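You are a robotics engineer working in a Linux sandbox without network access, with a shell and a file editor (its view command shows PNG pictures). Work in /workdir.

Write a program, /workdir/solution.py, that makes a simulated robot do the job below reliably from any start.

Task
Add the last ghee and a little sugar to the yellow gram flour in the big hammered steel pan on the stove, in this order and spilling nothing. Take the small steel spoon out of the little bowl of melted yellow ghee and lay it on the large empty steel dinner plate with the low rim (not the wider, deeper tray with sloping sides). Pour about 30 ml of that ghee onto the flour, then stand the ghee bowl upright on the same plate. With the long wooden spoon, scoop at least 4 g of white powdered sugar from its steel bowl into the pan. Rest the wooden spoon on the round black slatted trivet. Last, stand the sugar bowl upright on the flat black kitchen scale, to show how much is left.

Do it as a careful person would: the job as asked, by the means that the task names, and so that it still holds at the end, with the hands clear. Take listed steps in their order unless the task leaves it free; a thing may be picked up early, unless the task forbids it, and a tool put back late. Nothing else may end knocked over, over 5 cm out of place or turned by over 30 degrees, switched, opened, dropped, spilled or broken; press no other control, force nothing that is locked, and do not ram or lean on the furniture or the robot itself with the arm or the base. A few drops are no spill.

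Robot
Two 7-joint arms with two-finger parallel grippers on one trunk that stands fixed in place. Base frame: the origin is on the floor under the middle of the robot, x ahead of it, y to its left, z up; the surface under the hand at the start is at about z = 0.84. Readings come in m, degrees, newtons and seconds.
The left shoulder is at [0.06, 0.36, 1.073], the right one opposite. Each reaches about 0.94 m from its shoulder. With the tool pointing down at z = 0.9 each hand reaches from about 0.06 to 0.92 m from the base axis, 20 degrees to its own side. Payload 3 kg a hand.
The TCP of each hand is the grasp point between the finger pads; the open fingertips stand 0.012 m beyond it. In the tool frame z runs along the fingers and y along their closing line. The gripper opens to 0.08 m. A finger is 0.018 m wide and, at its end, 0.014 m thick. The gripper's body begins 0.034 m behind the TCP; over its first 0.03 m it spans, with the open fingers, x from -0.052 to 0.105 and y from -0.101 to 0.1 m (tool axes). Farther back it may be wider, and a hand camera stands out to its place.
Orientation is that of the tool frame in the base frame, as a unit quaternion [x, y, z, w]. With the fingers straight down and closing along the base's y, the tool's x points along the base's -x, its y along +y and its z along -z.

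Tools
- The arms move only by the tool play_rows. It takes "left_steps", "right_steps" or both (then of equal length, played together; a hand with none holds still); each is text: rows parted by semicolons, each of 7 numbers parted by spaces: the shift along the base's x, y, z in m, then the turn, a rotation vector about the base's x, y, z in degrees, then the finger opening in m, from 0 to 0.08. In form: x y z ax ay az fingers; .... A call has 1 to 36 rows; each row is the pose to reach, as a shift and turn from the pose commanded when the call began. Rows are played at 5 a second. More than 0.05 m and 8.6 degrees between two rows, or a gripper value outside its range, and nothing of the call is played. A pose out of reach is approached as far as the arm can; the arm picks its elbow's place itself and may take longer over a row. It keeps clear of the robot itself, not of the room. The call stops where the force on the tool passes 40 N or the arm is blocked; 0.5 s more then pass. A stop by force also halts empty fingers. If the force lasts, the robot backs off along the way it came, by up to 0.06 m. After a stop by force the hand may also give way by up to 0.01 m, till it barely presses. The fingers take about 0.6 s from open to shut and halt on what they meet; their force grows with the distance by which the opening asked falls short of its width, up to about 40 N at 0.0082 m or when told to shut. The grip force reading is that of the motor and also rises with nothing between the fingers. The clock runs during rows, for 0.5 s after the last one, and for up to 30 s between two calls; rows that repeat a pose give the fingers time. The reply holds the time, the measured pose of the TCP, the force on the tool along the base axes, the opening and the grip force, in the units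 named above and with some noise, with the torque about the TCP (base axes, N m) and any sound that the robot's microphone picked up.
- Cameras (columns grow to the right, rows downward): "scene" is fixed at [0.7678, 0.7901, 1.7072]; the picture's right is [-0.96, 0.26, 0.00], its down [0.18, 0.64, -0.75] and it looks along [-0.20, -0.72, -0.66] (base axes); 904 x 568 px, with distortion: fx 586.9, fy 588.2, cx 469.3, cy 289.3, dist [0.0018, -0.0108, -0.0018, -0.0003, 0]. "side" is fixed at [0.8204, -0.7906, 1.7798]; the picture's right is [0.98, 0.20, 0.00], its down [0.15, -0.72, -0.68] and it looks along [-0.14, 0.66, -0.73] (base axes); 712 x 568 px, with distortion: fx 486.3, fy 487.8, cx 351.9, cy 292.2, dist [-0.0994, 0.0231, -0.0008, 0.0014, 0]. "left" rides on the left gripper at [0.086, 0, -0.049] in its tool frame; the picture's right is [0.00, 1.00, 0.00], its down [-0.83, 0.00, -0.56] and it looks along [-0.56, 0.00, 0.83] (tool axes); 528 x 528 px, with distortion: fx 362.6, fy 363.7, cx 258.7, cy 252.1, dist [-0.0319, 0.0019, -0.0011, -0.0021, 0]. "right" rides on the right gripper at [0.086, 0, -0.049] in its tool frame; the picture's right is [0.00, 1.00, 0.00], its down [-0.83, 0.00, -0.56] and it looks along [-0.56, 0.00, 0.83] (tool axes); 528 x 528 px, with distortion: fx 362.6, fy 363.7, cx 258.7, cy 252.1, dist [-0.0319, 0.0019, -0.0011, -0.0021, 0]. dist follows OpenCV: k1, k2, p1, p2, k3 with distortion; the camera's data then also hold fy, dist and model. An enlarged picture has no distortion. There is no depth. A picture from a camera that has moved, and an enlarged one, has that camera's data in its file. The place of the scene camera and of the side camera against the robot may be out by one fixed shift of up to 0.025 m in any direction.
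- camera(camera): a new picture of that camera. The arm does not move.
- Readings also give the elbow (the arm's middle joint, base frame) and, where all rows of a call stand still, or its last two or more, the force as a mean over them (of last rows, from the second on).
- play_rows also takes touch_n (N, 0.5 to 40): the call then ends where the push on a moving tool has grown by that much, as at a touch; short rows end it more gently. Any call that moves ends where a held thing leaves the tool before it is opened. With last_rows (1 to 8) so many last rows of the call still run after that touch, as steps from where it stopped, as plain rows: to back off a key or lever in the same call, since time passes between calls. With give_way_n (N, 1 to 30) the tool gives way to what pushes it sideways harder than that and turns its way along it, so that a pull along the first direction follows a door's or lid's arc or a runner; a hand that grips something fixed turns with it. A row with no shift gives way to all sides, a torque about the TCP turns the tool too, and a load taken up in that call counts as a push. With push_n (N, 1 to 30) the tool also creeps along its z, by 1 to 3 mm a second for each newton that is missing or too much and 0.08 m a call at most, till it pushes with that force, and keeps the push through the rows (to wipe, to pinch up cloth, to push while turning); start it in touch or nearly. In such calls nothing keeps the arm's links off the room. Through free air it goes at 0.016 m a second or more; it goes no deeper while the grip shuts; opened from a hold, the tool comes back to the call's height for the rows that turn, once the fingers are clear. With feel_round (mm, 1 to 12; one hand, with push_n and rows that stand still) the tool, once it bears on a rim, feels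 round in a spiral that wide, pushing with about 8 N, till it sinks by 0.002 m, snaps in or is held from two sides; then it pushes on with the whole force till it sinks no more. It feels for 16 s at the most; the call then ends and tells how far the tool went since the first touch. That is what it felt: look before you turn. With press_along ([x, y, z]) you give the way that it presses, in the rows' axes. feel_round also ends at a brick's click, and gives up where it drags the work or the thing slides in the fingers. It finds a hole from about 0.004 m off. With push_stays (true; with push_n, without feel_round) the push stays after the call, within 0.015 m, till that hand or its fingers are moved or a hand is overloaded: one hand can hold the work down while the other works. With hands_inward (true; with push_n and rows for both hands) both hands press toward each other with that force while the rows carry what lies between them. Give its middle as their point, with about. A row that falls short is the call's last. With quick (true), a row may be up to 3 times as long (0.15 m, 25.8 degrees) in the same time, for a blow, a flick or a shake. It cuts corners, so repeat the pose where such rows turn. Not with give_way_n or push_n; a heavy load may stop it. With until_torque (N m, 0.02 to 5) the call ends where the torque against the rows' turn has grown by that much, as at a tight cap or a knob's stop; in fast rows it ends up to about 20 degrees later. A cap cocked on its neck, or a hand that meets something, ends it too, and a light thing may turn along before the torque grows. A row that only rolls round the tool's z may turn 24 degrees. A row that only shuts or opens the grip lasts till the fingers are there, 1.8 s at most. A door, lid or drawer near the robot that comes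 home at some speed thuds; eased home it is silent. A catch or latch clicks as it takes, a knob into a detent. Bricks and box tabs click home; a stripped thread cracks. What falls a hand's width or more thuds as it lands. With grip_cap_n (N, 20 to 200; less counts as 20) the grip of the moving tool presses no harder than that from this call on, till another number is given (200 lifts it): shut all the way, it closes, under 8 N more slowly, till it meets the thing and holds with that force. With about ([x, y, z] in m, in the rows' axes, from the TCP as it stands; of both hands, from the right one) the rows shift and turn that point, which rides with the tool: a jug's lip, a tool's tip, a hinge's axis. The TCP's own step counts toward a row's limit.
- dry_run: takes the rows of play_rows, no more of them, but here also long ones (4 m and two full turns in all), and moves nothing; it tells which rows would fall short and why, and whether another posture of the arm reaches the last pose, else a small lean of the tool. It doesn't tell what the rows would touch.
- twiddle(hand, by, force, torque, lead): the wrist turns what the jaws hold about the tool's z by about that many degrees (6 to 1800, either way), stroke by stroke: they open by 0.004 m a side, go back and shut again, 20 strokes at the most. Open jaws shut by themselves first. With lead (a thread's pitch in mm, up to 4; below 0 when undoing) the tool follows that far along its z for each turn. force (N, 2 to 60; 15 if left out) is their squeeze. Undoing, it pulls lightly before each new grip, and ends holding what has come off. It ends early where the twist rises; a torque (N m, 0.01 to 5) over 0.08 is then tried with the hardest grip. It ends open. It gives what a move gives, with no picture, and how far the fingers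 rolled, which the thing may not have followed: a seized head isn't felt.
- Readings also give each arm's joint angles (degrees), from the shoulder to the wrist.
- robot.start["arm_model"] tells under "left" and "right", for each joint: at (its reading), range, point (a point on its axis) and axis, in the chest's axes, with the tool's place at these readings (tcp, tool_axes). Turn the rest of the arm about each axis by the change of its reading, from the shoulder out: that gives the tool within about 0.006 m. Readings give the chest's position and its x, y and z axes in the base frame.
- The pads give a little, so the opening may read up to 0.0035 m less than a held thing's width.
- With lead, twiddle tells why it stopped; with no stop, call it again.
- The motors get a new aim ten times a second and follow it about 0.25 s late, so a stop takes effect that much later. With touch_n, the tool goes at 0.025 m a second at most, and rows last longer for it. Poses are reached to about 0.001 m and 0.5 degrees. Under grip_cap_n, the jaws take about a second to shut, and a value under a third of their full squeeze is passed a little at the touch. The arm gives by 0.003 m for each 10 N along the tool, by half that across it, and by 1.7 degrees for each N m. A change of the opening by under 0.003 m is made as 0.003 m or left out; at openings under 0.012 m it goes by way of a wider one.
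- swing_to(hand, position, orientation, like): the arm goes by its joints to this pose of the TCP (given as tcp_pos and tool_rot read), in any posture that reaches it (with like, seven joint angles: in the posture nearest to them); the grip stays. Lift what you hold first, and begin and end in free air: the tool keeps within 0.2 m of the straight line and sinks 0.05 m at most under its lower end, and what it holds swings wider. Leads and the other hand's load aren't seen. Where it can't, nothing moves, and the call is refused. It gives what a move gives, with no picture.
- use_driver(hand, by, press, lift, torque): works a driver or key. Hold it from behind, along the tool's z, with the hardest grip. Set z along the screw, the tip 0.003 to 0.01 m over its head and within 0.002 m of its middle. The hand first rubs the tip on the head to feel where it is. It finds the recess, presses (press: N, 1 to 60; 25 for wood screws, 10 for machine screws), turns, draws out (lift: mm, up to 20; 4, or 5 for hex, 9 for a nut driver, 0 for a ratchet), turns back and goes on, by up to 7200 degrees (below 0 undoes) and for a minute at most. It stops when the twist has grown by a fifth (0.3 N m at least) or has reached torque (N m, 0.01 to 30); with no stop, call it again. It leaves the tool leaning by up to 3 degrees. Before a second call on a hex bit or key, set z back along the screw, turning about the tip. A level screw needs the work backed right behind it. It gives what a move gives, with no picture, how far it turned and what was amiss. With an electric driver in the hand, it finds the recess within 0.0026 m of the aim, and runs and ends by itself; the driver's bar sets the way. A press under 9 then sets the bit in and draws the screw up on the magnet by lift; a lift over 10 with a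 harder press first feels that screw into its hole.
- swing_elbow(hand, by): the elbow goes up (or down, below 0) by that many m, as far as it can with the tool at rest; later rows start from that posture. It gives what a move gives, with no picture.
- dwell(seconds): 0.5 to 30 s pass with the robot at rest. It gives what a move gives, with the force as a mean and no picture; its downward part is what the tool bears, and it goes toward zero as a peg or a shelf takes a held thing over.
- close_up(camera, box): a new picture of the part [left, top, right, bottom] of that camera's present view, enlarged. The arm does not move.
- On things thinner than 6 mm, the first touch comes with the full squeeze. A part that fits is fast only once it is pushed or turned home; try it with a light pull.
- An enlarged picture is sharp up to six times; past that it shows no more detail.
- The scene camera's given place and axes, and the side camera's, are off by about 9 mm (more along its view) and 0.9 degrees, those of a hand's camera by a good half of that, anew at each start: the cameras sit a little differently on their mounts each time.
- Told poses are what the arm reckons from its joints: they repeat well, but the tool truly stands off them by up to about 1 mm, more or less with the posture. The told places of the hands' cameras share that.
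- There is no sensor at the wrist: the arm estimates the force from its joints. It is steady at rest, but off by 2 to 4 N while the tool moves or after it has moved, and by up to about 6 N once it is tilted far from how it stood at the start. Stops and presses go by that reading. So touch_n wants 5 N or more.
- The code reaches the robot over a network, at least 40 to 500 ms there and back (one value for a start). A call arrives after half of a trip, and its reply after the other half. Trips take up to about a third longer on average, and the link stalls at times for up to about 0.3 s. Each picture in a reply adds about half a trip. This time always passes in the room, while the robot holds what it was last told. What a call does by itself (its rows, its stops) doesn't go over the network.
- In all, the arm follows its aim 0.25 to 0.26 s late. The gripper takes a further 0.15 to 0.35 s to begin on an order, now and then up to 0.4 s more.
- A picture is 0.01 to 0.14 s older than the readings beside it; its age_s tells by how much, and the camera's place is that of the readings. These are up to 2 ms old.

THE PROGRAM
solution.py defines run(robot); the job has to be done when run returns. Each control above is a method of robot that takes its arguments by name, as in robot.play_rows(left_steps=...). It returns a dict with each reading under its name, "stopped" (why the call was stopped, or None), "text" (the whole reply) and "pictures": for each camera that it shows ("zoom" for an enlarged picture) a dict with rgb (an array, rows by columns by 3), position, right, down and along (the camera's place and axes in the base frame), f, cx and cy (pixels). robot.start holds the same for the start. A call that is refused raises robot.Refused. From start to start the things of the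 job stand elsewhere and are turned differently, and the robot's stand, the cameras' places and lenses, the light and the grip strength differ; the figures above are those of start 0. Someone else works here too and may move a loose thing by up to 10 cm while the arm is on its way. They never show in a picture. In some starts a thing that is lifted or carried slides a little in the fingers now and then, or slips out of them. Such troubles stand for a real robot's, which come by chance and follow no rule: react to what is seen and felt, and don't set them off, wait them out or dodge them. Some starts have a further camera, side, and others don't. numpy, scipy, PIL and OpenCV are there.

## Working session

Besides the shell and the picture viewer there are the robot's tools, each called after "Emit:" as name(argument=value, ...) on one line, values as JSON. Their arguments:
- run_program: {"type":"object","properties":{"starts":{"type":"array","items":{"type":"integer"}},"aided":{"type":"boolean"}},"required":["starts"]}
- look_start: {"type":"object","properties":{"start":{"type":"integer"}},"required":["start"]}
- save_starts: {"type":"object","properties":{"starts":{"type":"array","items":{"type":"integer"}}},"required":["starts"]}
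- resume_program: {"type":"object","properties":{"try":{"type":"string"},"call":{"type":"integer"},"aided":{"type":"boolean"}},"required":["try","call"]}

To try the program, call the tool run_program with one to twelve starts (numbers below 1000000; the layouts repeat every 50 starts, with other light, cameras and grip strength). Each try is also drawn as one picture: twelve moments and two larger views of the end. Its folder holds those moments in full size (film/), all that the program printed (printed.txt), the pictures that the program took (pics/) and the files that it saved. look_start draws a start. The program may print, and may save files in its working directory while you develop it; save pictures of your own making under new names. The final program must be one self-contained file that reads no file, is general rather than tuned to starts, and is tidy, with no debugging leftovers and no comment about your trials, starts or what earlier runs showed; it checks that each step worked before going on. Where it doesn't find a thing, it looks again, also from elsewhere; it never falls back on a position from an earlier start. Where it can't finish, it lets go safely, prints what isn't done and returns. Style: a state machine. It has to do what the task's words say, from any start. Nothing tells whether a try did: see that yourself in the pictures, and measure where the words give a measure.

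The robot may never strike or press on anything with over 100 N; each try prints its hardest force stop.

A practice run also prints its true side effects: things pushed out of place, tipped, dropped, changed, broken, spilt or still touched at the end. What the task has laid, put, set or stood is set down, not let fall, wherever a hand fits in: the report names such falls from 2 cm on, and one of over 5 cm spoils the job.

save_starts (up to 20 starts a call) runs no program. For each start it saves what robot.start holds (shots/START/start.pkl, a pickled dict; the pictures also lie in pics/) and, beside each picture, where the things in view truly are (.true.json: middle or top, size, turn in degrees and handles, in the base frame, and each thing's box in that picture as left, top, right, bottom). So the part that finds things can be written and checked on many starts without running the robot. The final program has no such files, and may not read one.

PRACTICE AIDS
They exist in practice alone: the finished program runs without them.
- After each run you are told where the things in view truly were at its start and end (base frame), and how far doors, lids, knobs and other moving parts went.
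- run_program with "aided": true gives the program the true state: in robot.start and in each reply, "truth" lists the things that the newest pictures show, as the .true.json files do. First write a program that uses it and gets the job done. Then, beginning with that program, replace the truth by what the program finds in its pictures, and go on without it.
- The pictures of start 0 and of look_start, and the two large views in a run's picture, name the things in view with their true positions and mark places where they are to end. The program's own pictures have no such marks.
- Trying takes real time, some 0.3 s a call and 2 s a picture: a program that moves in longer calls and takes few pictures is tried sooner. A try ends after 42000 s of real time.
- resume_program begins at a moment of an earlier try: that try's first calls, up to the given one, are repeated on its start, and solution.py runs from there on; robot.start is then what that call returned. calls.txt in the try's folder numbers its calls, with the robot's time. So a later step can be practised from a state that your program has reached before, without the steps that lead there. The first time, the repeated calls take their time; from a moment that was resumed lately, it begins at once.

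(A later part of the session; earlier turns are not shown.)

```bash
cd /workdir; mkdir -p tmp; cat > mont.py <<'E'
import sys,cv2,numpy as np
def montage(files,out,cols=3,w=600):
    ims=[]
    for f in files:
        im=cv2.imread(f) if isinstance(f,str) else f
        s=w/im.shape[1]; im=cv2.resize(im,(w,int(im.shape[0]*s)),interpolation=cv2.INTER_AREA if s<1 else cv2.INTER_CUBIC)
        if isinstance(f,str): cv2.putText(im,f[-34:],(4,14),0,0.45,(0,255,255),1)
        ims.append(im)
    h=max(i.shape[0] for i in ims)
    rows=(len(ims)+cols-1)//cols
    M=np.zeros((rows*h,cols*w,3),np.uint8)
    for k,i in enumerate(ims): M[k//cols*h:k//cols*h+i.shape[0],k%cols*w:k%cols*w+w]=i
    cv2.imwrite(out,M)
if __name__=='__main__':
    montage(sys.argv[4:],sys.argv[1],int(sys.argv[2]),int(sys.argv[3]))
E
python3 mont.py tmp/m.jpg 2 800 shots/{1,2,3,7,10,14}/pics/000_scene.png
```

```text
(no output)
```

View /workdir/tmp/m.jpg

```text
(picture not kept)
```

```bash
cd /workdir; cat > base.py <<'E'
import numpy as np, cv2, pickle, time
from scipy.spatial.transform import Rotation as Rot, Slerp

def unit(v):
    v=np.asarray(v,float); return v/np.linalg.norm(v)
def rot(axis,deg): return Rot.from_rotvec(unit(axis)*np.radians(deg)).as_matrix()
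DOWN=np.diag([-1.,1.,-1.])
def down(yaw=0,pitch=0):
    # yaw about base z; pitch>0 leans the fingers away from the camera side (forward)
    return rot([0,0,1],yaw)@rot([0,1,0],-pitch)@DOWN
class Arm:
    def __init__(s,robot,name,state):
        s.r=robot; s.n=name; s.st=state; s.open=0.08
    @property
    def p(s): return np.array(s.st['r'][s.n+'_tcp_pos'])
    @property
    def R(s): return Rot.from_quat(s.st['r'][s.n+'_tool_rot']).as_matrix()
    def rows(s,poses,p0,R0):
        return '; '.join(' '.join('%.5f'%v for v in [*(p-p0),*np.degrees(Rot.from_matrix(R@R0.T).as_rotvec()),g]) for p,R,g in poses)
    def play(s,poses,**kw):
        for i in range(0,len(poses),36):
            r=s.r.play_rows(**{s.n+'_steps':s.rows(poses[i:i+36],s.p,s.R)},**kw)
            s.st['r']=r
            if r['stopped']: print('stopped',r['stopped']); break
        s.open=poses[-1][2]
        return r
    def line(s,p0,R0,p,R,g,step=0.04,turn=7):
        rv=Rot.from_matrix(R@R0.T).as_rotvec()
        n=int(max(1,np.ceil(np.linalg.norm(p-p0)/step),np.ceil(np.degrees(np.linalg.norm(rv))/turn)))
        return [(p0+(p-p0)*k/n,Rot.from_rotvec(rv*k/n).as_matrix()@R0,g) for k in range(1,n+1)]
    def go(s,p=None,R=None,g=None,step=0.04,turn=7,**kw):
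        p=s.p if p is None else np.array(p,float); R=s.R if R is None else R; g=s.open if g is None else g
        r=s.play(s.line(s.p,s.R,p,R,g,step,turn),**kw)
        e=np.linalg.norm(s.p-p)
        if e>0.004: print(s.n,'fell short',e,s.p,p)
        return r
    def look_at(s,target,dist,yaw=0,lean=0):
        # camera axis leans by lean from straight down
        R=down(yaw,lean-34.1)
        c=np.array(target)-dist*(R@np.array([-0.56,0,0.828]))
        return s.go(c-R@np.array([0.086,0,-0.049]),R)
def truth(r):
    return {t['name']:t for t in r['truth']}
E
cat > body.py <<'E'
def run(robot):
    st={'r':robot.start}
    L=Arm(robot,'left',st); Rr=Arm(robot,'right',st)
    T=truth(robot.start)
    log=[]
    def keep(tag,r):
        log.append((tag,{k:v for k,v in r.items()}))
    g=np.array(T['steel ghee bowl']['centre']); s=np.array(T['steel sugar bowl']['centre']); w=np.array(T['wooden spoon']['centre'])
    L.go([0.45,0.4,1.3])
    t=time.time()
    r=Rr.look_at(g,0.22,0,10); print(r['text']); print(list(r), list(r['pictures']))
    keep('g',robot.camera(camera='right'))
    r=robot.close_up(camera='right',box=[150,140,370,360]); print(r['text']); print({k:(v.shape if k=='rgb' else v) for k,v in r['pictures']['zoom'].items()}); keep('gz',r)
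    Rr.go(g+[-0.03,-0.03,0.2],down(-50,0))
    Rr.look_at(g,0.24,-50,50)
    keep('g2',robot.camera(camera='right'))
    keep('g2z',robot.close_up(camera='right',box=[130,120,390,380]))
    Rr.go([0.45,-0.35,1.25],down())
    L.look_at(s,0.25,0,10)
    keep('s',robot.camera(camera='left'))
    keep('sz',robot.close_up(camera='left',box=[130,120,390,380]))
    L.look_at(w+[0,0.11,0],0.22,0,10)
    keep('w',robot.camera(camera='left'))
    keep('wz',robot.close_up(camera='left',box=[150,140,370,360]))
    L.look_at(w+[0,0.05,0],0.30,0,55)
    keep('w2',robot.camera(camera='left'))
    keep('w2z',robot.close_up(camera='left',box=[220,140,440,360]))
    pickle.dump(log,open('log.pkl','wb'))
E
cat base.py body.py > solution.py
```

```text
(no output)
```

Emit:
run_program(starts=[0], aided=true)

```text
start 0: the program ran to its end; ended at 22 s after 18 calls; force stops 0; side effects: none; picture: runs/004_start0/film.png
truly, at the start (base frame, m): steel ghee spoon middle [0.611, -0.071, 0.875], turned -140.0 degrees; steel dinner plate middle [0.43, -0.12, 0.854], turned -90.0 degrees; steel ghee bowl middle [0.638, -0.054, 0.864], turned -90.0 degrees; hammered steel kadhai pan middle [0.95, 0.15, 1.001], turned -90.0 degrees; wooden spoon middle [0.447, 0.092, 0.859], turned -90.0 degrees; steel sugar bowl middle [0.585, 0.203, 0.871], turned 165.0 degrees; trivet middle [0.45, -0.418, 0.849], turned 109.0 degrees; kitchen scale pan top [0.438, 0.39, 0.858], turned -90.0 degrees
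truly, at the end (base frame, m): steel ghee spoon middle [0.611, -0.071, 0.875], turned -140.0 degrees; steel dinner plate middle [0.43, -0.12, 0.854], turned -90.0 degrees; steel ghee bowl middle [0.638, -0.054, 0.864], turned -90.0 degrees; hammered steel kadhai pan middle [0.95, 0.15, 1.001], turned -90.0 degrees; wooden spoon middle [0.447, 0.092, 0.859], turned -90.0 degrees; steel sugar bowl middle [0.585, 0.203, 0.871], turned 165.0 degrees; trivet middle [0.45, -0.418, 0.849], turned 109.0 degrees; kitchen scale pan top [0.438, 0.39, 0.858], turned -90.0 degrees; kitchen scale tare button middle [0.334, 0.335, 0.859], slid to -0.0 (shut 0.0, open 0.002); kitchen scale middle [0.42, 0.39, 0.849], turned -90.0 degrees; top drawer middle [0.538, 0.085, 0.723], slid to 0.0 (shut 0.0, open 0.475); steel almond bowl middle [0.615, 0.385, 0.86], turned -90.0 degrees
truly, parts that move: left gas knob turns from 0 (shut) to 180 (open) degrees: -0 at the start, -0 to -0 on the way, -0 at the end; middle gas knob turns from 0 (shut) to 180 (open) degrees: -0 at the start, -0 to -0 on the way, -0 at the end; right gas knob turns from 0 (shut) to 180 (open) degrees: -0 at the start, -0 to -0 on the way, -0 at the end; kitchen scale tare button slides from 0 (shut) to 2 (open) mm: -0 at the start, -0 to -0 on the way, -0 at the end; top drawer slides from 0 (shut) to 475 (open) mm: 0 at the start, 0 to 0 on the way, 0 at the end
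clock: 5.3
left_tcp_pos: [0.4497, 0.4003, 1.3001]
left_tool_rot: [0.0, 1.0, 0.0, 0.0]
left_contact_force: [0.4, -0.2, -0.1]
left_ft_torque: [0.23, -0.18, 0.22]
left_finger_gap: 0.0799
left_gripper_force: 0.1
left_joint angles: [3.5, -27.5, -6.7, 112.3, -3.1, 95.1, -2.7]
left_elbow: [-0.0129, 0.3739, 1.3911]
right_tcp_pos: [0.6585, -0.0537, 1.0016]
right_tool_rot: [0.001, 0.978, -0.001, -0.208]
right_contact_force: [0.2, -0.1, -0.1]
right_ft_torque: [-0.29, 0.09, 0.17]
right_finger_gap: 0.0799
right_gripper_force: 0.0
right_joint angles: [20.1, 42.8, 6.4, 63.3, 5.8, 95.9, 25.2]
right_elbow: [0.315, -0.2572, 1.249]
right joints allow a turn about the tool's z of: [100.0, -250.0]
chest position: [0.0002, -0.0, 1.0728]
chest axes: [[1.0, 0.0, 0.0], [0.0, 1.0, 0.0], [0.0, 0.0, 1.0]]
['stopped', 'text', 'clock', 'left_tcp_pos', 'left_tool_rot', 'left_contact_force', 'left_ft_torque', 'left_finger_gap', 'left_gripper_force', 'left_joint angles', 'left_elbow', 'right_tcp_pos', 'right_tool_rot', 'right_contact_force', 'right_ft_torque', 'right_finger_gap', 'right_gripper_force', 'right_joint angles', 'right_elbow', "right joints allow a turn about the tool's z of", 'chest position', 'chest axes', 'truth', 'pictures'] []
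2.38 times; it has an f, cx and cy of its own
{'position': array([ 0.5997, -0.0541,  1.0826]), 'right': array([ 1.0e-04,  1.0e+00, -2.4e-03]), 'down': array([9.844e-01, 4.000e-04, 1.762e-01]), 'along': array([ 0.1762, -0.0024, -0.9844]), 'f': 864.6, 'cx': 260.1, 'cy': 268.5, 'age_s': 0.042, 'rgb': (528, 528, 3)}
```

```bash
cd /workdir; ls runs/004_start0 runs/004_start0/pics; cat runs/004_start0/calls.txt | cut -c1-200; python3 mont.py tmp/m.jpg 3 528 $(ls runs/004_start0/pics/*.png | grep -v /000_)
```

```text
runs/004_start0:
calls.txt
film
film.png
log.pkl
pics
printed.txt
solution.py

runs/004_start0/pics:
000_left.json
000_left.png
000_right.json
000_right.png
000_scene.json
000_scene.png
000_side.json
000_side.png
004_right.json
004_right.png
005_zoom.json
005_zoom.png
008_right.json
008_right.png
009_zoom.json
009_zoom.png
013_left.json
013_left.png
014_zoom.json
014_zoom.png
017_left.json
017_left.png
018_zoom.json
018_zoom.png
020_left.json
020_left.png
021_zoom.json
021_zoom.png
1 1.8 s play_rows
2 5.3 s play_rows
3 5.4 s camera
4 5.5 s close_up
5 7.7 s play_rows
6 9.8 s play_rows
7 9.8 s camera
8 9.9 s close_up
9 13.7 s play_rows
10 17.0 s play_rows
11 17.1 s camera
12 17.2 s close_up
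13 19.3 s play_rows
14 19.4 s camera
15 19.5 s close_up
16 21.5 s play_rows
17 21.5 s camera
18 21.6 s close_up
```

View /workdir/tmp/m.jpg

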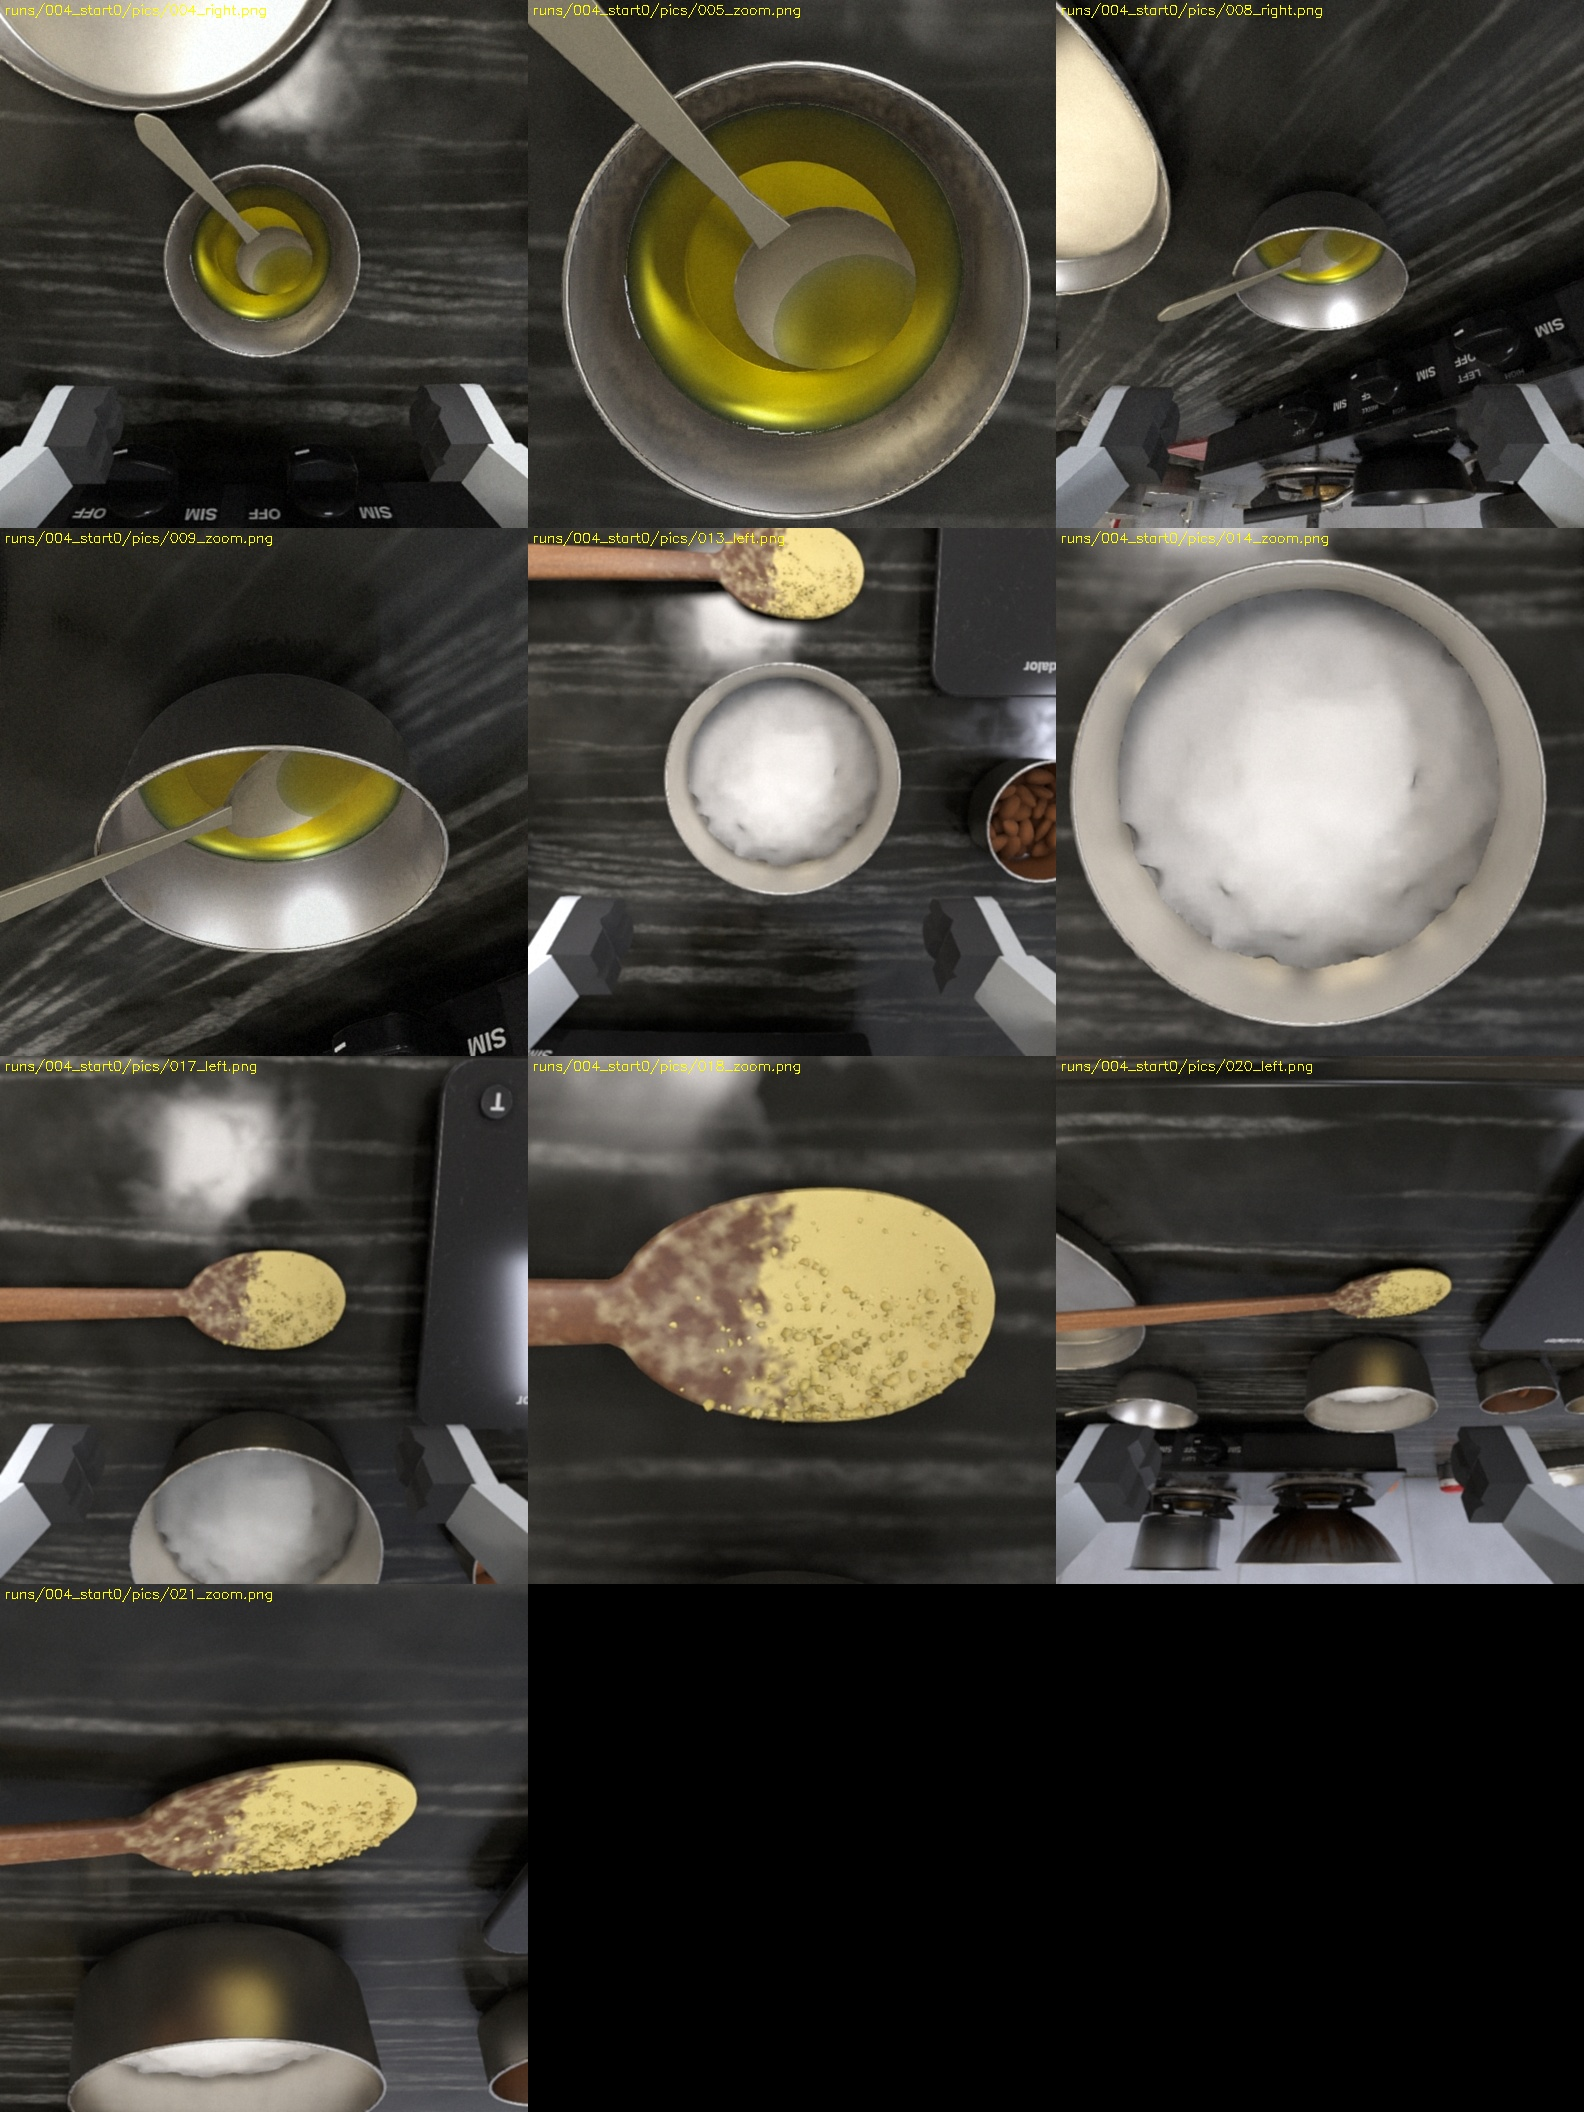

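```bash
cd /workdir; cat > body.py <<'E'
def run(robot):
    st={'r':robot.start}
    L=Arm(robot,'left',st); Rr=Arm(robot,'right',st)
    T=truth(robot.start)
    log=[]
    def keep(tag,r):
        log.append((tag,{k:v for k,v in r.items()}))
    g=np.array(T['steel ghee bowl']['centre']); s=np.array(T['steel sugar bowl']['centre']); w=np.array(T['wooden spoon']['centre'])
    L.go([0.45,0.45,1.3])
    for tg,d,yaw,lean in [([0.5,-0.3,0.84],0.5,0,5),([0.5,-0.2,0.84],0.45,70,15),([0.55,-0.15,0.84],0.42,-45,15),([0.65,-0.1,0.84],0.5,20,35)]:
        r=Rr.look_at(tg,d,yaw,lean); print(r['right_joint angles'])
        keep('R',robot.camera(camera='right'))
    Rr.go([0.45,-0.45,1.3],down())
    for tg,d,yaw,lean in [([0.5,0.3,0.84],0.5,0,5),([0.5,0.2,0.84],0.45,-70,15),([0.55,0.15,0.84],0.42,45,15),([0.7,0.1,0.84],0.55,-20,35)]:
        r=L.look_at(tg,d,yaw,lean); print(r['left_joint angles'],r["left joints allow a turn about the tool's z of"])
        keep('L',robot.camera(camera='left'))
    # the right hand seen from the side
    L.go([0.5,0.4,1.25],down(-90,0))
    Rr.go([0.5,-0.15,1.15],down())
    L.look_at([0.48,-0.15,1.19],0.4,-90,88)
    keep('hand',robot.camera(camera='left'))
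    keep('handz',robot.close_up(camera='left',box=[130,120,390,380]))
    Rr.go([0.5,-0.15,1.15],down(90),0.02)
    keep('handz',robot.close_up(camera='left',box=[130,120,390,380]))
    pickle.dump(log,open('log.pkl','wb'))
E
cat base.py body.py > solution.py
```

```text
(no output)
```

Emit:
run_program(starts=[0], aided=true)

```text
start 0: the program ran to its end; ended at 38 s after 25 calls; force stops 0; side effects: none; picture: runs/005_start0/film.png
truly, at the start (base frame, m): steel ghee spoon middle [0.611, -0.071, 0.875], turned -140.0 degrees; steel dinner plate middle [0.43, -0.12, 0.854], turned -90.0 degrees; steel ghee bowl middle [0.638, -0.054, 0.864], turned -90.0 degrees; hammered steel kadhai pan middle [0.95, 0.15, 1.001], turned -90.0 degrees; wooden spoon middle [0.447, 0.092, 0.859], turned -90.0 degrees; steel sugar bowl middle [0.585, 0.203, 0.871], turned 165.0 degrees; trivet middle [0.45, -0.418, 0.849], turned 109.0 degrees; kitchen scale pan top [0.438, 0.39, 0.858], turned -90.0 degrees
truly, at the end (base frame, m): steel ghee spoon middle [0.611, -0.071, 0.875], turned -140.0 degrees; steel dinner plate middle [0.43, -0.12, 0.854], turned -90.0 degrees; steel ghee bowl middle [0.638, -0.054, 0.864], turned -90.0 degrees; hammered steel kadhai pan middle [0.95, 0.15, 1.001], turned -90.0 degrees; wooden spoon middle [0.447, 0.092, 0.859], turned -90.0 degrees; steel sugar bowl middle [0.585, 0.203, 0.871], turned 165.0 degrees; trivet middle [0.45, -0.418, 0.849], turned 109.0 degrees; kitchen scale pan top [0.438, 0.39, 0.858], turned -90.0 degrees; middle gas knob middle [0.777, -0.126, 0.889], turned to -0.0 degrees (shut 0.0, open 180.0); right gas knob middle [0.777, -0.238, 0.889], turned to -0.0 degrees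 (shut 0.0, open 180.0); left gas knob middle [0.777, -0.017, 0.889], turned to -0.0 degrees (shut 0.0, open 180.0); small black tempering pan middle [0.855, -0.239, 0.958], turned -142.0 degrees; kitchen scale tare button middle [0.334, 0.335, 0.859], slid to -0.0 (shut 0.0, open 0.002)
truly, parts that move: right gas knob turns from 0 (shut) to 180 (open) degrees: -0 at the start, -0 to -0 on the way, -0 at the end; middle gas knob turns from 0 (shut) to 180 (open) degrees: -0 at the start, -0 to -0 on the way, -0 at the end; left gas knob turns from 0 (shut) to 180 (open) degrees: -0 at the start, -0 to -0 on the way, -0 at the end; kitchen scale tare button slides from 0 (shut) to 2 (open) mm: -0 at the start, -0 to -0 on the way, -0 at the end
[10.5, 1.9, -4.6, 86.9, 3.4, 120.2, 6.7]
[19.4, -14.3, 2.0, 114.3, -13.8, 93.0, -47.9]
[15.6, -3.4, 5.3, 107.3, 17.7, 84.6, 62.9]
[20.3, -21.6, 4.4, 122.3, 1.7, 78.1, 4.0]
[7.8, 1.9, -1.6, 86.8, 3.1, 120.1, 7.0] [210.0, -110.0]
[16.6, -14.1, 4.5, 114.0, -13.2, 93.2, -48.6] [160.0, -170.0]
[13.1, -3.6, 7.8, 107.6, 17.7, 84.3, 63.2] [270.0, -50.0]
[16.4, -17.7, 5.6, 112.6, 1.7, 84.4, 1.6] [220.0, -120.0]
```

```bash
cd /workdir; d=$(ls -d runs/* | tail -1); python3 mont.py tmp/m.jpg 4 440 $(ls $d/pics/*.png | grep -v /000_)
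```

```text
(no output)
```

View /workdir/tmp/m.jpg

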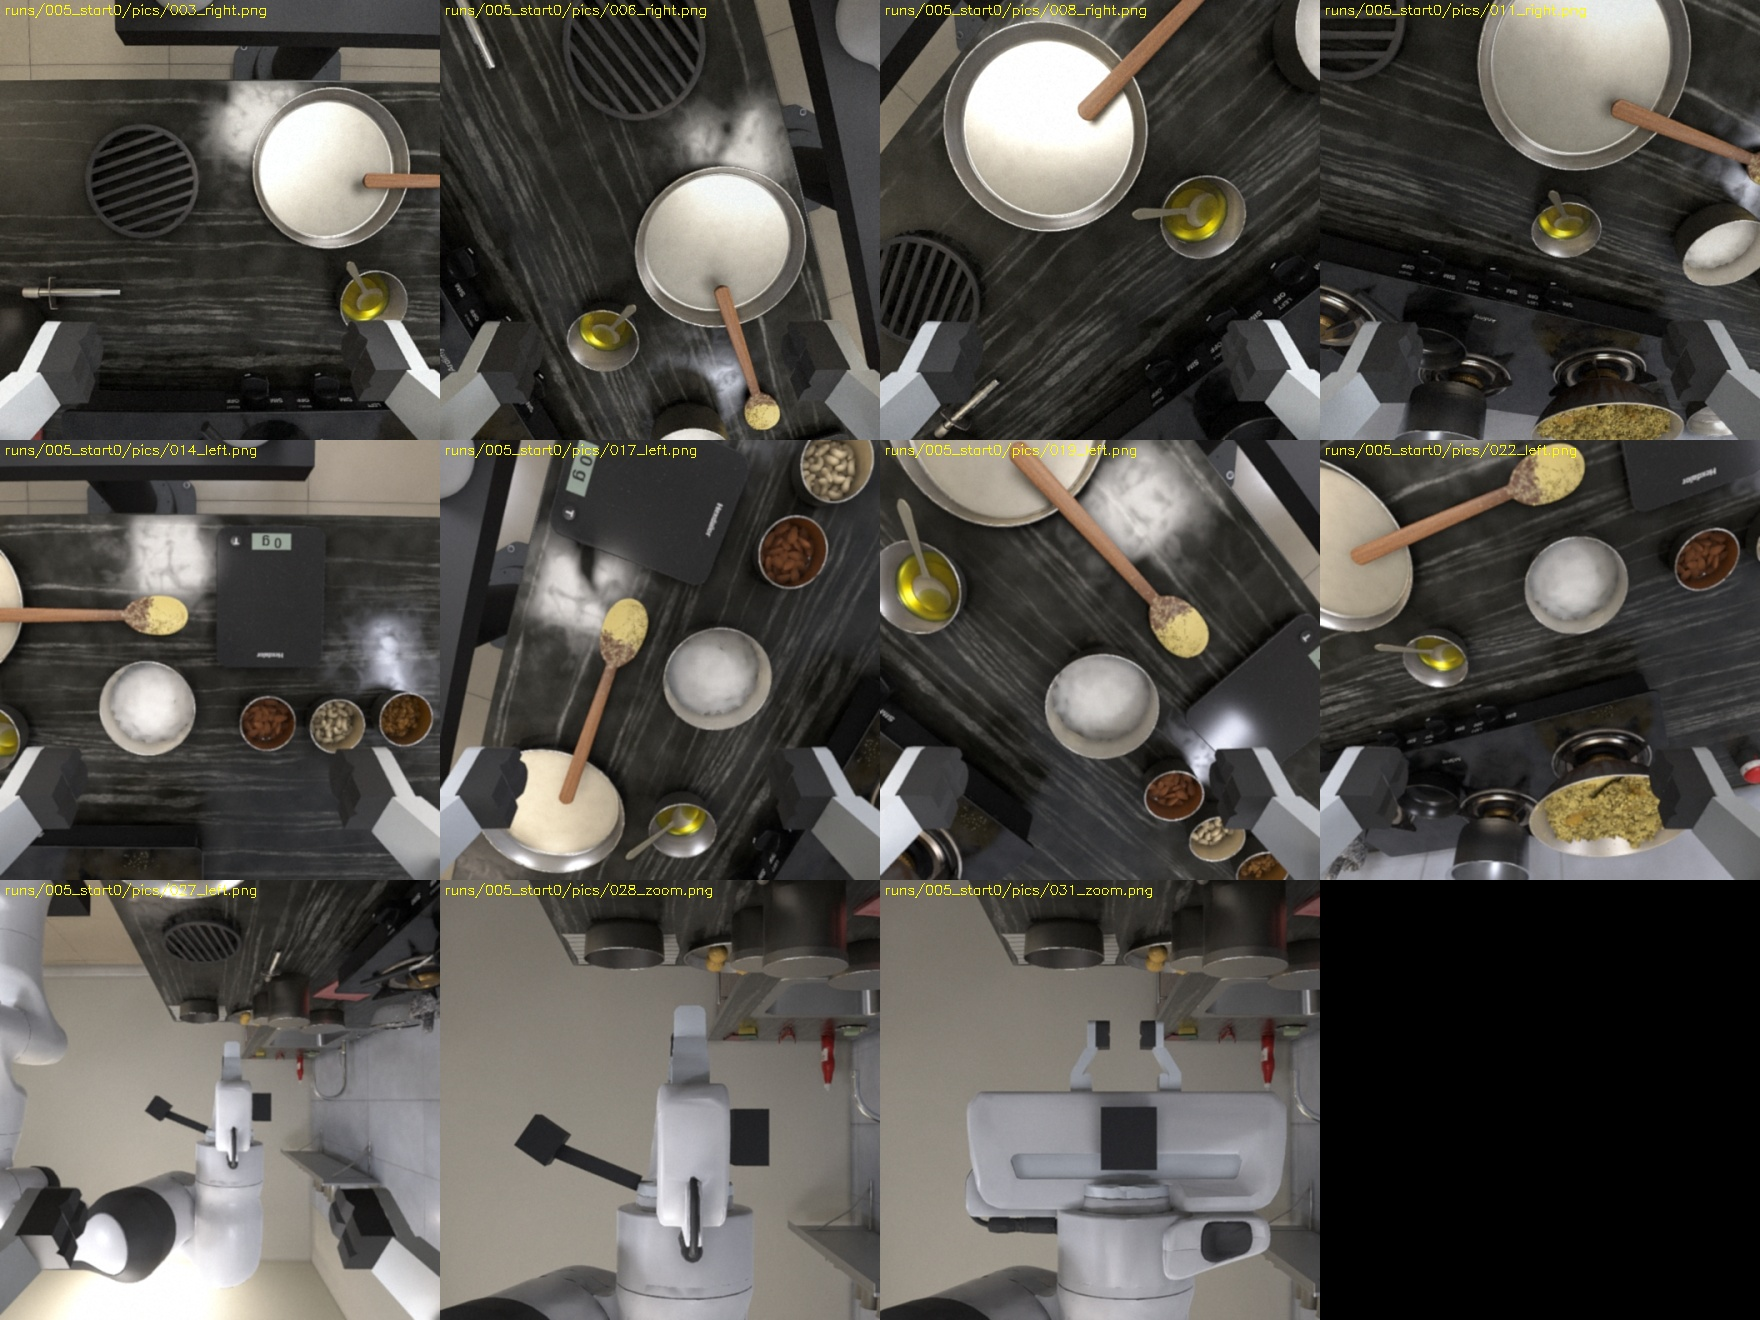

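```bash
cd /workdir; cat > vis0.py <<'E'
import numpy as np, cv2, pickle
from scipy.spatial.transform import Rotation as Rot
from scipy.optimize import least_squares
TOP=0.84
class View:
    def __init__(s,pic,fix=None):
        s.rgb=np.ascontiguousarray(pic['rgb'])
        s.A0=np.column_stack([pic['right'],pic['down'],pic['along']]); u,_,vt=np.linalg.svd(s.A0); s.A0=u@vt
        s.c0=np.array(pic['position'],float)
        s.K=np.array([[pic['f'],0,pic['cx']],[0,pic.get('fy',pic['f']),pic['cy']],[0,0,1.]])
        s.d=np.array(pic.get('dist',np.zeros(5)),float)
        s.fix(np.zeros(6) if fix is None else fix)
    def fix(s,x):
        s.c=s.c0+s.A0@x[:3]; s.A=s.A0@Rot.from_rotvec(x[3:]).as_matrix()
    def px(s,P):
        q=(np.asarray(P)-s.c)@s.A
        z=np.maximum(q[...,2],1e-3); x=q[...,0]/z; y=q[...,1]/z; r=np.minimum(x*x+y*y,2.0)
        k1,k2,p1,p2,k3=s.d; g=1+r*(k1+r*(k2+r*k3))
        u=x*g+2*p1*x*y+p2*(r+2*x*x); v=y*g+p1*(r+2*y*y)+2*p2*x*y
        return np.stack([u*s.K[0,0]+s.K[0,2],v*s.K[1,1]+s.K[1,2]],-1)
    def local(s,uv):
        n=cv2.undistortPoints(np.asarray(uv,float).reshape(-1,1,2),s.K,s.d).reshape(-1,2)
        return np.column_stack([n,np.ones(len(n))])
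    def rays(s,uv): return s.local(uv)@s.A.T
    def on(s,uv,z):
        d=s.rays(uv); return s.c+d*((z-s.c[2])/d[:,2])[:,None]
    def sample(s,P,img=None):
        uv=s.px(P).astype(np.float32); img=s.rgb if img is None else img
        return cv2.remap(img,uv[...,0],uv[...,1],cv2.INTER_LINEAR)
    def plan(s,x0,x1,y0,y1,z,res,img=None):
        X,Y=np.meshgrid(np.arange(x0,x1,res),np.arange(y0,y1,res),indexing='ij')
        return s.sample(np.stack([X,Y,np.full_like(X,z)],-1),img)
def calibrate(views,verbose=False):
    sift=cv2.SIFT_create(3000,contrastThreshold=0.01)
    F=[]
    for v in views:
        g=cv2.cvtColor(v.rgb,cv2.COLOR_RGB2GRAY)
        m=np.full(g.shape,255,np.uint8); m[355:,:150]=0; m[355:,-160:]=0
        k,d=sift.detectAndCompute(cv2.createCLAHE(2.0,(4,4)).apply(g),m)
        d=np.sqrt(d/d.sum(1,keepdims=True))
        uv=np.array([p.pt for p in k])-0.25; F.append((v.local(uv),d,v.on(uv,TOP+0.015)))
    pairs=[]
    for i in range(len(views)):
        for j in range(i):
            D=2-2*F[i][1]@F[j][1].T
            far=np.linalg.norm(F[i][2][:,None]-F[j][2][None],axis=2)>0.05
            D[far]=9
            b=D.argmin(1); s=np.partition(D,1,axis=1)
            ok=(s[:,0]<0.55*s[:,1])&(s[:,0]<0.3)&(D.argmin(0)[b]==np.arange(len(b)))
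            pairs.append((i,j,F[i][0][ok],F[j][0][b[ok]]))
    def parts(x):
        for v in views: v.fix(x)
        E=[];Z=[]
        for i,j,a,b in pairs:
            a=a@views[i].A.T; b=b@views[j].A.T; t=views[j].c-views[i].c
            n=np.cross(a,b); nn=(n*n).sum(1)
            E.append(n@t/np.sqrt(nn)); s=(np.cross(t,b)*n).sum(1)/nn; Z.append(views[i].c[2]+s*a[:,2]-TOP)
        return np.concatenate(E),np.concatenate(Z)
    prior=np.array([.004]*3+[.008]*3)
    x=np.zeros(6)
    for sc,zs in ((.003,None),(.001,.006),(.0005,.003),(.0005,.002)):
        e,z=parts(x); flat=(np.abs(z)<2*zs)&(np.abs(e)<3*sc) if zs else np.zeros(len(z),bool)
        def res(x):
            e,z=parts(x); return np.concatenate([e/sc,z[flat]/(zs or 1),x/prior*.7])
        x=least_squares(res,x,loss='cauchy',x_scale=prior).x
    e,z=parts(x)
    if verbose: print([len(p[2]) for p in pairs],'in',(abs(e)<.001).sum(),'flat',flat.sum(),'med e',np.median(abs(e)),'z',np.round(np.percentile(z[abs(e)<.001],[10,25,50,75,90]),4),np.round(x[:3]*1000,1),np.round(np.degrees(x[3:]),2))
    return x
E
cat > t1.py <<'E'
from vis0 import *
import time
log=pickle.load(open('runs/005_start0/log.pkl','rb'))
for h,n in (('R','right'),('L','left')):
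    P=[r['pictures'][n] for t,r in log if t==h]
    t=time.time()
    for sub in ([0,1,2,3],[0,1,2],[1,2,3],[0,2,3],[0,1,3]):
        calibrate([View(P[i]) for i in sub],True)
    print(time.time()-t)
E
python3 t1.py
```

```text
[369, 221, 202, 206, 206, 237] in 1032 flat 785 med e 0.00048040162466946707 z [-0.0038 -0.0011  0.0007  0.0031  0.0168] [-1.9 -1.9  1.2] [0.44 0.1  0.07]
[369, 221, 202] in 601 flat 393 med e 0.0004378131392374191 z [-0.0068 -0.0017  0.0004  0.0034  0.0236] [-2.3 -2.2  1.9] [0.41 0.15 0.06]
[202, 206, 237] in 486 flat 422 med e 0.00040232662591250823 z [-0.0029 -0.0013  0.0004  0.002   0.0045] [-1.9 -1.9  1. ] [0.45 0.11 0.04]
[221, 206, 237] in 485 flat 414 med e 0.0004668128779464876 z [-0.0028 -0.0013  0.0005  0.0023  0.0055] [-2.  -1.8  1.1] [0.48 0.12 0.09]
[369, 206, 206] in 501 flat 330 med e 0.0006471177093739052 z [-0.0077 -0.0018  0.0006  0.0043  0.0342] [-2.  -1.6  0.9] [0.46 0.11 0.09]
5.527723789215088
[576, 272, 320, 325, 406, 353] in 1752 flat 1011 med e 0.00042255098327396073 z [-0.0039 -0.0007  0.0019  0.0081  0.0185] [1.8 2.4 1.9] [ 0.06  0.08 -0.18]
[576, 272, 320] in 935 flat 501 med e 0.00031543383801997324 z [-0.0065 -0.0017  0.0009  0.0092  0.0189] [2.3 2.3 4.3] [ 0.04  0.03 -0.13]
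[320, 406, 353] in 886 flat 592 med e 0.0002879826729834499 z [-0.0032 -0.0012  0.0008  0.0052  0.0159] [2.2 2.  0.9] [ 0.02  0.01 -0.14]
[272, 325, 353] in 770 flat 522 med e 0.00032639361126132695 z [-0.0034 -0.0014  0.0006  0.0041  0.0133] [1.4 0.9 2.8] [-0.04  0.06 -0.27]
[576, 325, 406] in 986 flat 447 med e 0.0004264357456542351 z [-0.0048 -0.0007  0.0025  0.0123  0.0213] [2.4 2.3 2. ] [ 0.02  0.07 -0.24]
5.474205255508423
```

```bash
cd /workdir; cat > t2.py <<'E'
from vis0 import *
from mont import montage
l5=pickle.load(open('runs/005_start0/log.pkl','rb')); l4=dict(pickle.load(open('runs/004_start0/log.pkl','rb')))
xr=np.r_[-.002,-.0019,.0012,np.radians([.44,.1,.07])]; xl=np.r_[.002,.002,.0015,np.radians([.03,.04,-.16])]
def pic(r): return list(r['pictures'].values())[0]
def circ(c,r,z,n=60):
    a=np.linspace(0,2*np.pi,n,endpoint=False); return np.c_[c[0]+r*np.cos(a),c[1]+r*np.sin(a),np.full(n,z)]
def draw(v,curves,s=2):
    im=cv2.resize(v.rgb[...,::-1],None,fx=s,fy=s,interpolation=cv2.INTER_CUBIC)
    im=(255*(im/255.)**.7).astype(np.uint8)
    for P,col in curves:
        for u in v.px(P): cv2.circle(im,tuple(np.round((u+.5)*s-.5).astype(int)),2,col,-1)
    return im
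g=(0.6385,-0.054)
cur=[(circ(g,.0522,.888),(0,0,255)),(circ(g,.041,.857),(0,255,0)),(circ(g,.028,.842),(255,0,0))]
s=(0.585,0.203)
cs=[(circ(s,.069,.902),(0,0,255)),(circ(s,.063,.87),(0,255,0)),(circ(s,.058,.84),(255,0,0))]
montage([draw(View(pic(l4['gz']),xr),cur),draw(View(pic(l4['g2z']),xr),cur),draw(View(pic(l4['sz']),xl),cs),draw(View(pic(l4['w2z']),xl),cs)],'tmp/m.jpg',2,800)
E
python3 t2.py
```

```text
(no output)
```

View /workdir/tmp/m.jpg

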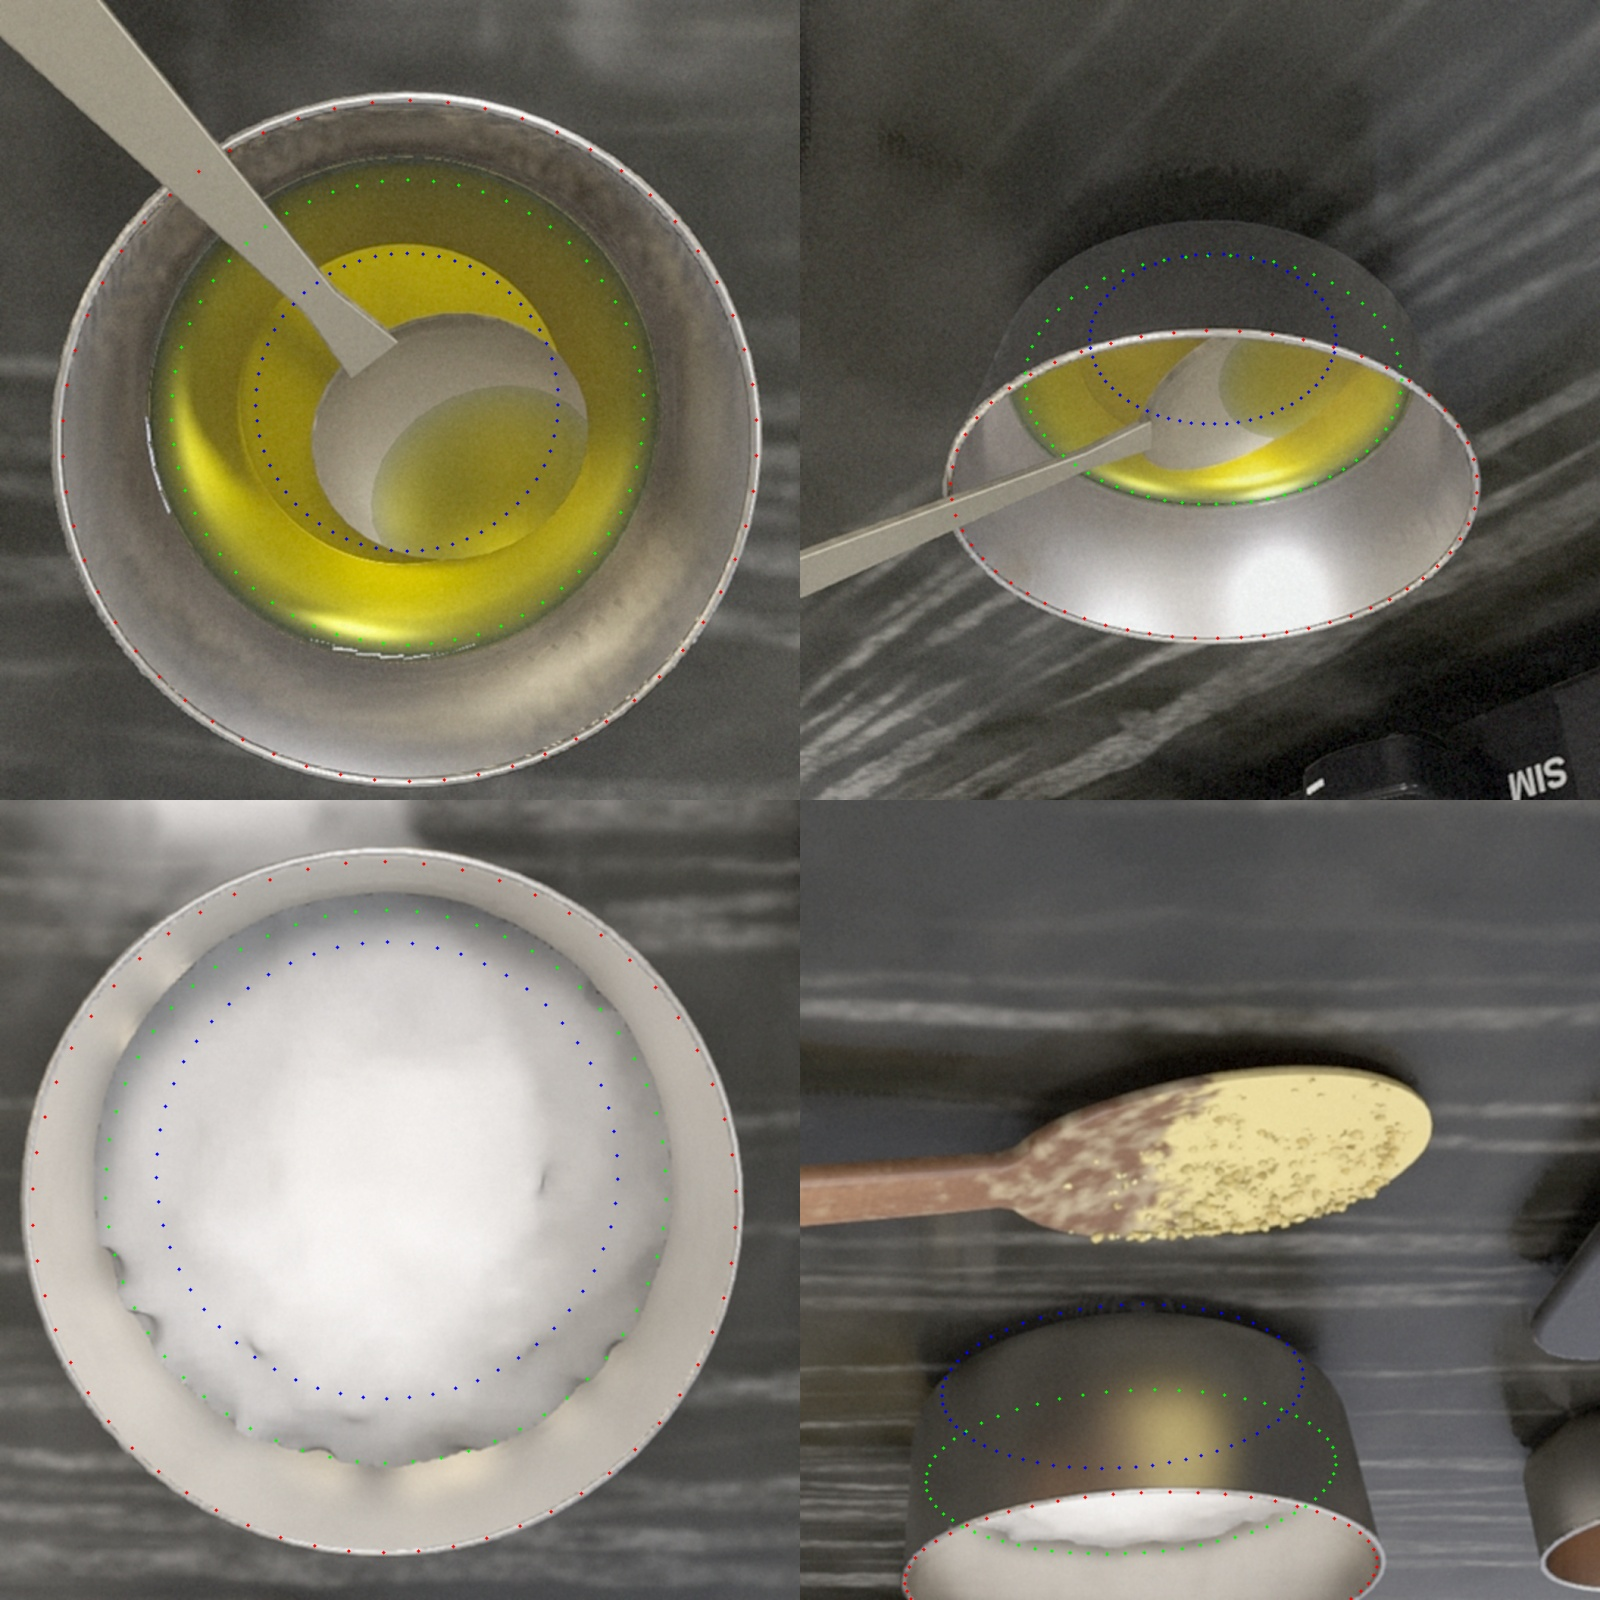

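```bash
cd /workdir; cat >> base.py <<'E'
Z=np.array([0,0,1.])
def hdir(a): return np.array([np.cos(np.radians(a)),np.sin(np.radians(a)),0])
def frame(x,z):
    z=unit(z); x=unit(x-z*(x@z)); return np.column_stack([x,np.cross(z,x),z])
def show(a,tag):
    r=a.st['r']; n=a.n
    print(tag,r['clock'],r[n+'_tcp_pos'],'F',r[n+'_contact_force'],'gap',r[n+'_finger_gap'],'grip',r[n+'_gripper_force'],'j',r[n+'_joint angles'],[l for l in r['text'].split('\n') if 'sound' in l or 'heard' in l])
def grip(a,g,n=2,**kw):
    return a.play([(a.p,a.R,g)]*n,**kw)
E
cat > body.py <<'E'
def run(robot):
    st={'r':robot.start}
    L=Arm(robot,'left',st); Rr=Arm(robot,'right',st)
    T=truth(robot.start)
    log=[]
    def keep(tag,r):
        log.append((tag,{k:v for k,v in r.items()}))
    g=np.array(T['steel ghee bowl']['centre']); pl=np.array(T['steel dinner plate']['centre'])
    sp=T['steel ghee spoon']; u=hdir(sp['yaw']); t=np.radians(29); u3=u*np.cos(t)+Z*np.sin(t); n3=-u*np.sin(t)+Z*np.cos(t)
    L.go([0.45,0.4,1.3])
    P=np.array(sp['centre'])+0.048*u3+0.004*n3
    R=frame(u3,-n3)
    Rr.go(P+0.08*n3,R,0.035)
    Rr.go(P+0.005*n3,step=0.015); show(Rr,'at')
    keep('at',robot.camera(camera='right'))
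    grip(Rr,0,3); show(Rr,'shut')
    Rr.go(Rr.p+[0,0,0.035]+0.005*u,step=0.006); robot.dwell(seconds=2)
    keep('up',robot.close_up(camera='scene',box=[340,220,500,350]))
    Rr.go(Rr.p+[0,0,0.04],step=0.02); show(Rr,'up')
    keep('up',robot.camera(camera='right'))
    u2=hdir(-180); mid=pl+[0.0,0.0,0]
    u2=hdir(-90); mid=pl+[-0.055,0.0,0]
    Q=mid+0.048*u2; Q[2]=0.95
    Rr.go(Q,frame(u2,-Z),step=0.02)
    Q[2]=0.868; Rr.go(Q,step=0.02)
    Q[2]=0.845; Rr.go(Q,step=0.003,touch_n=5); show(Rr,'down')
    keep('dn',robot.camera(camera='right'))
    grip(Rr,0.025); Rr.go(Rr.p+[0,0,0.1])
    Rr.look_at(g,0.2,0,5)
    keep('g',robot.close_up(camera='right',box=[140,130,380,370]))
    Rr.look_at(g,0.22,0,35)
    keep('g',robot.close_up(camera='right',box=[140,130,380,370]))
    Rr.look_at(pl,0.3,0,5)
    keep('p',robot.camera(camera='right'))
    Rr.go([0.45,-0.4,1.25],down())
    pickle.dump(log,open('log.pkl','wb'))
E
cat base.py body.py > solution.py
cat > last.sh <<'E'
d=$(ls -d runs/* | tail -1); python3 mont.py tmp/m.jpg ${1:-3} ${2:-450} $(ls $d/pics/*.png | grep -v /000_); echo $d
E
```

```text
(no output)
```

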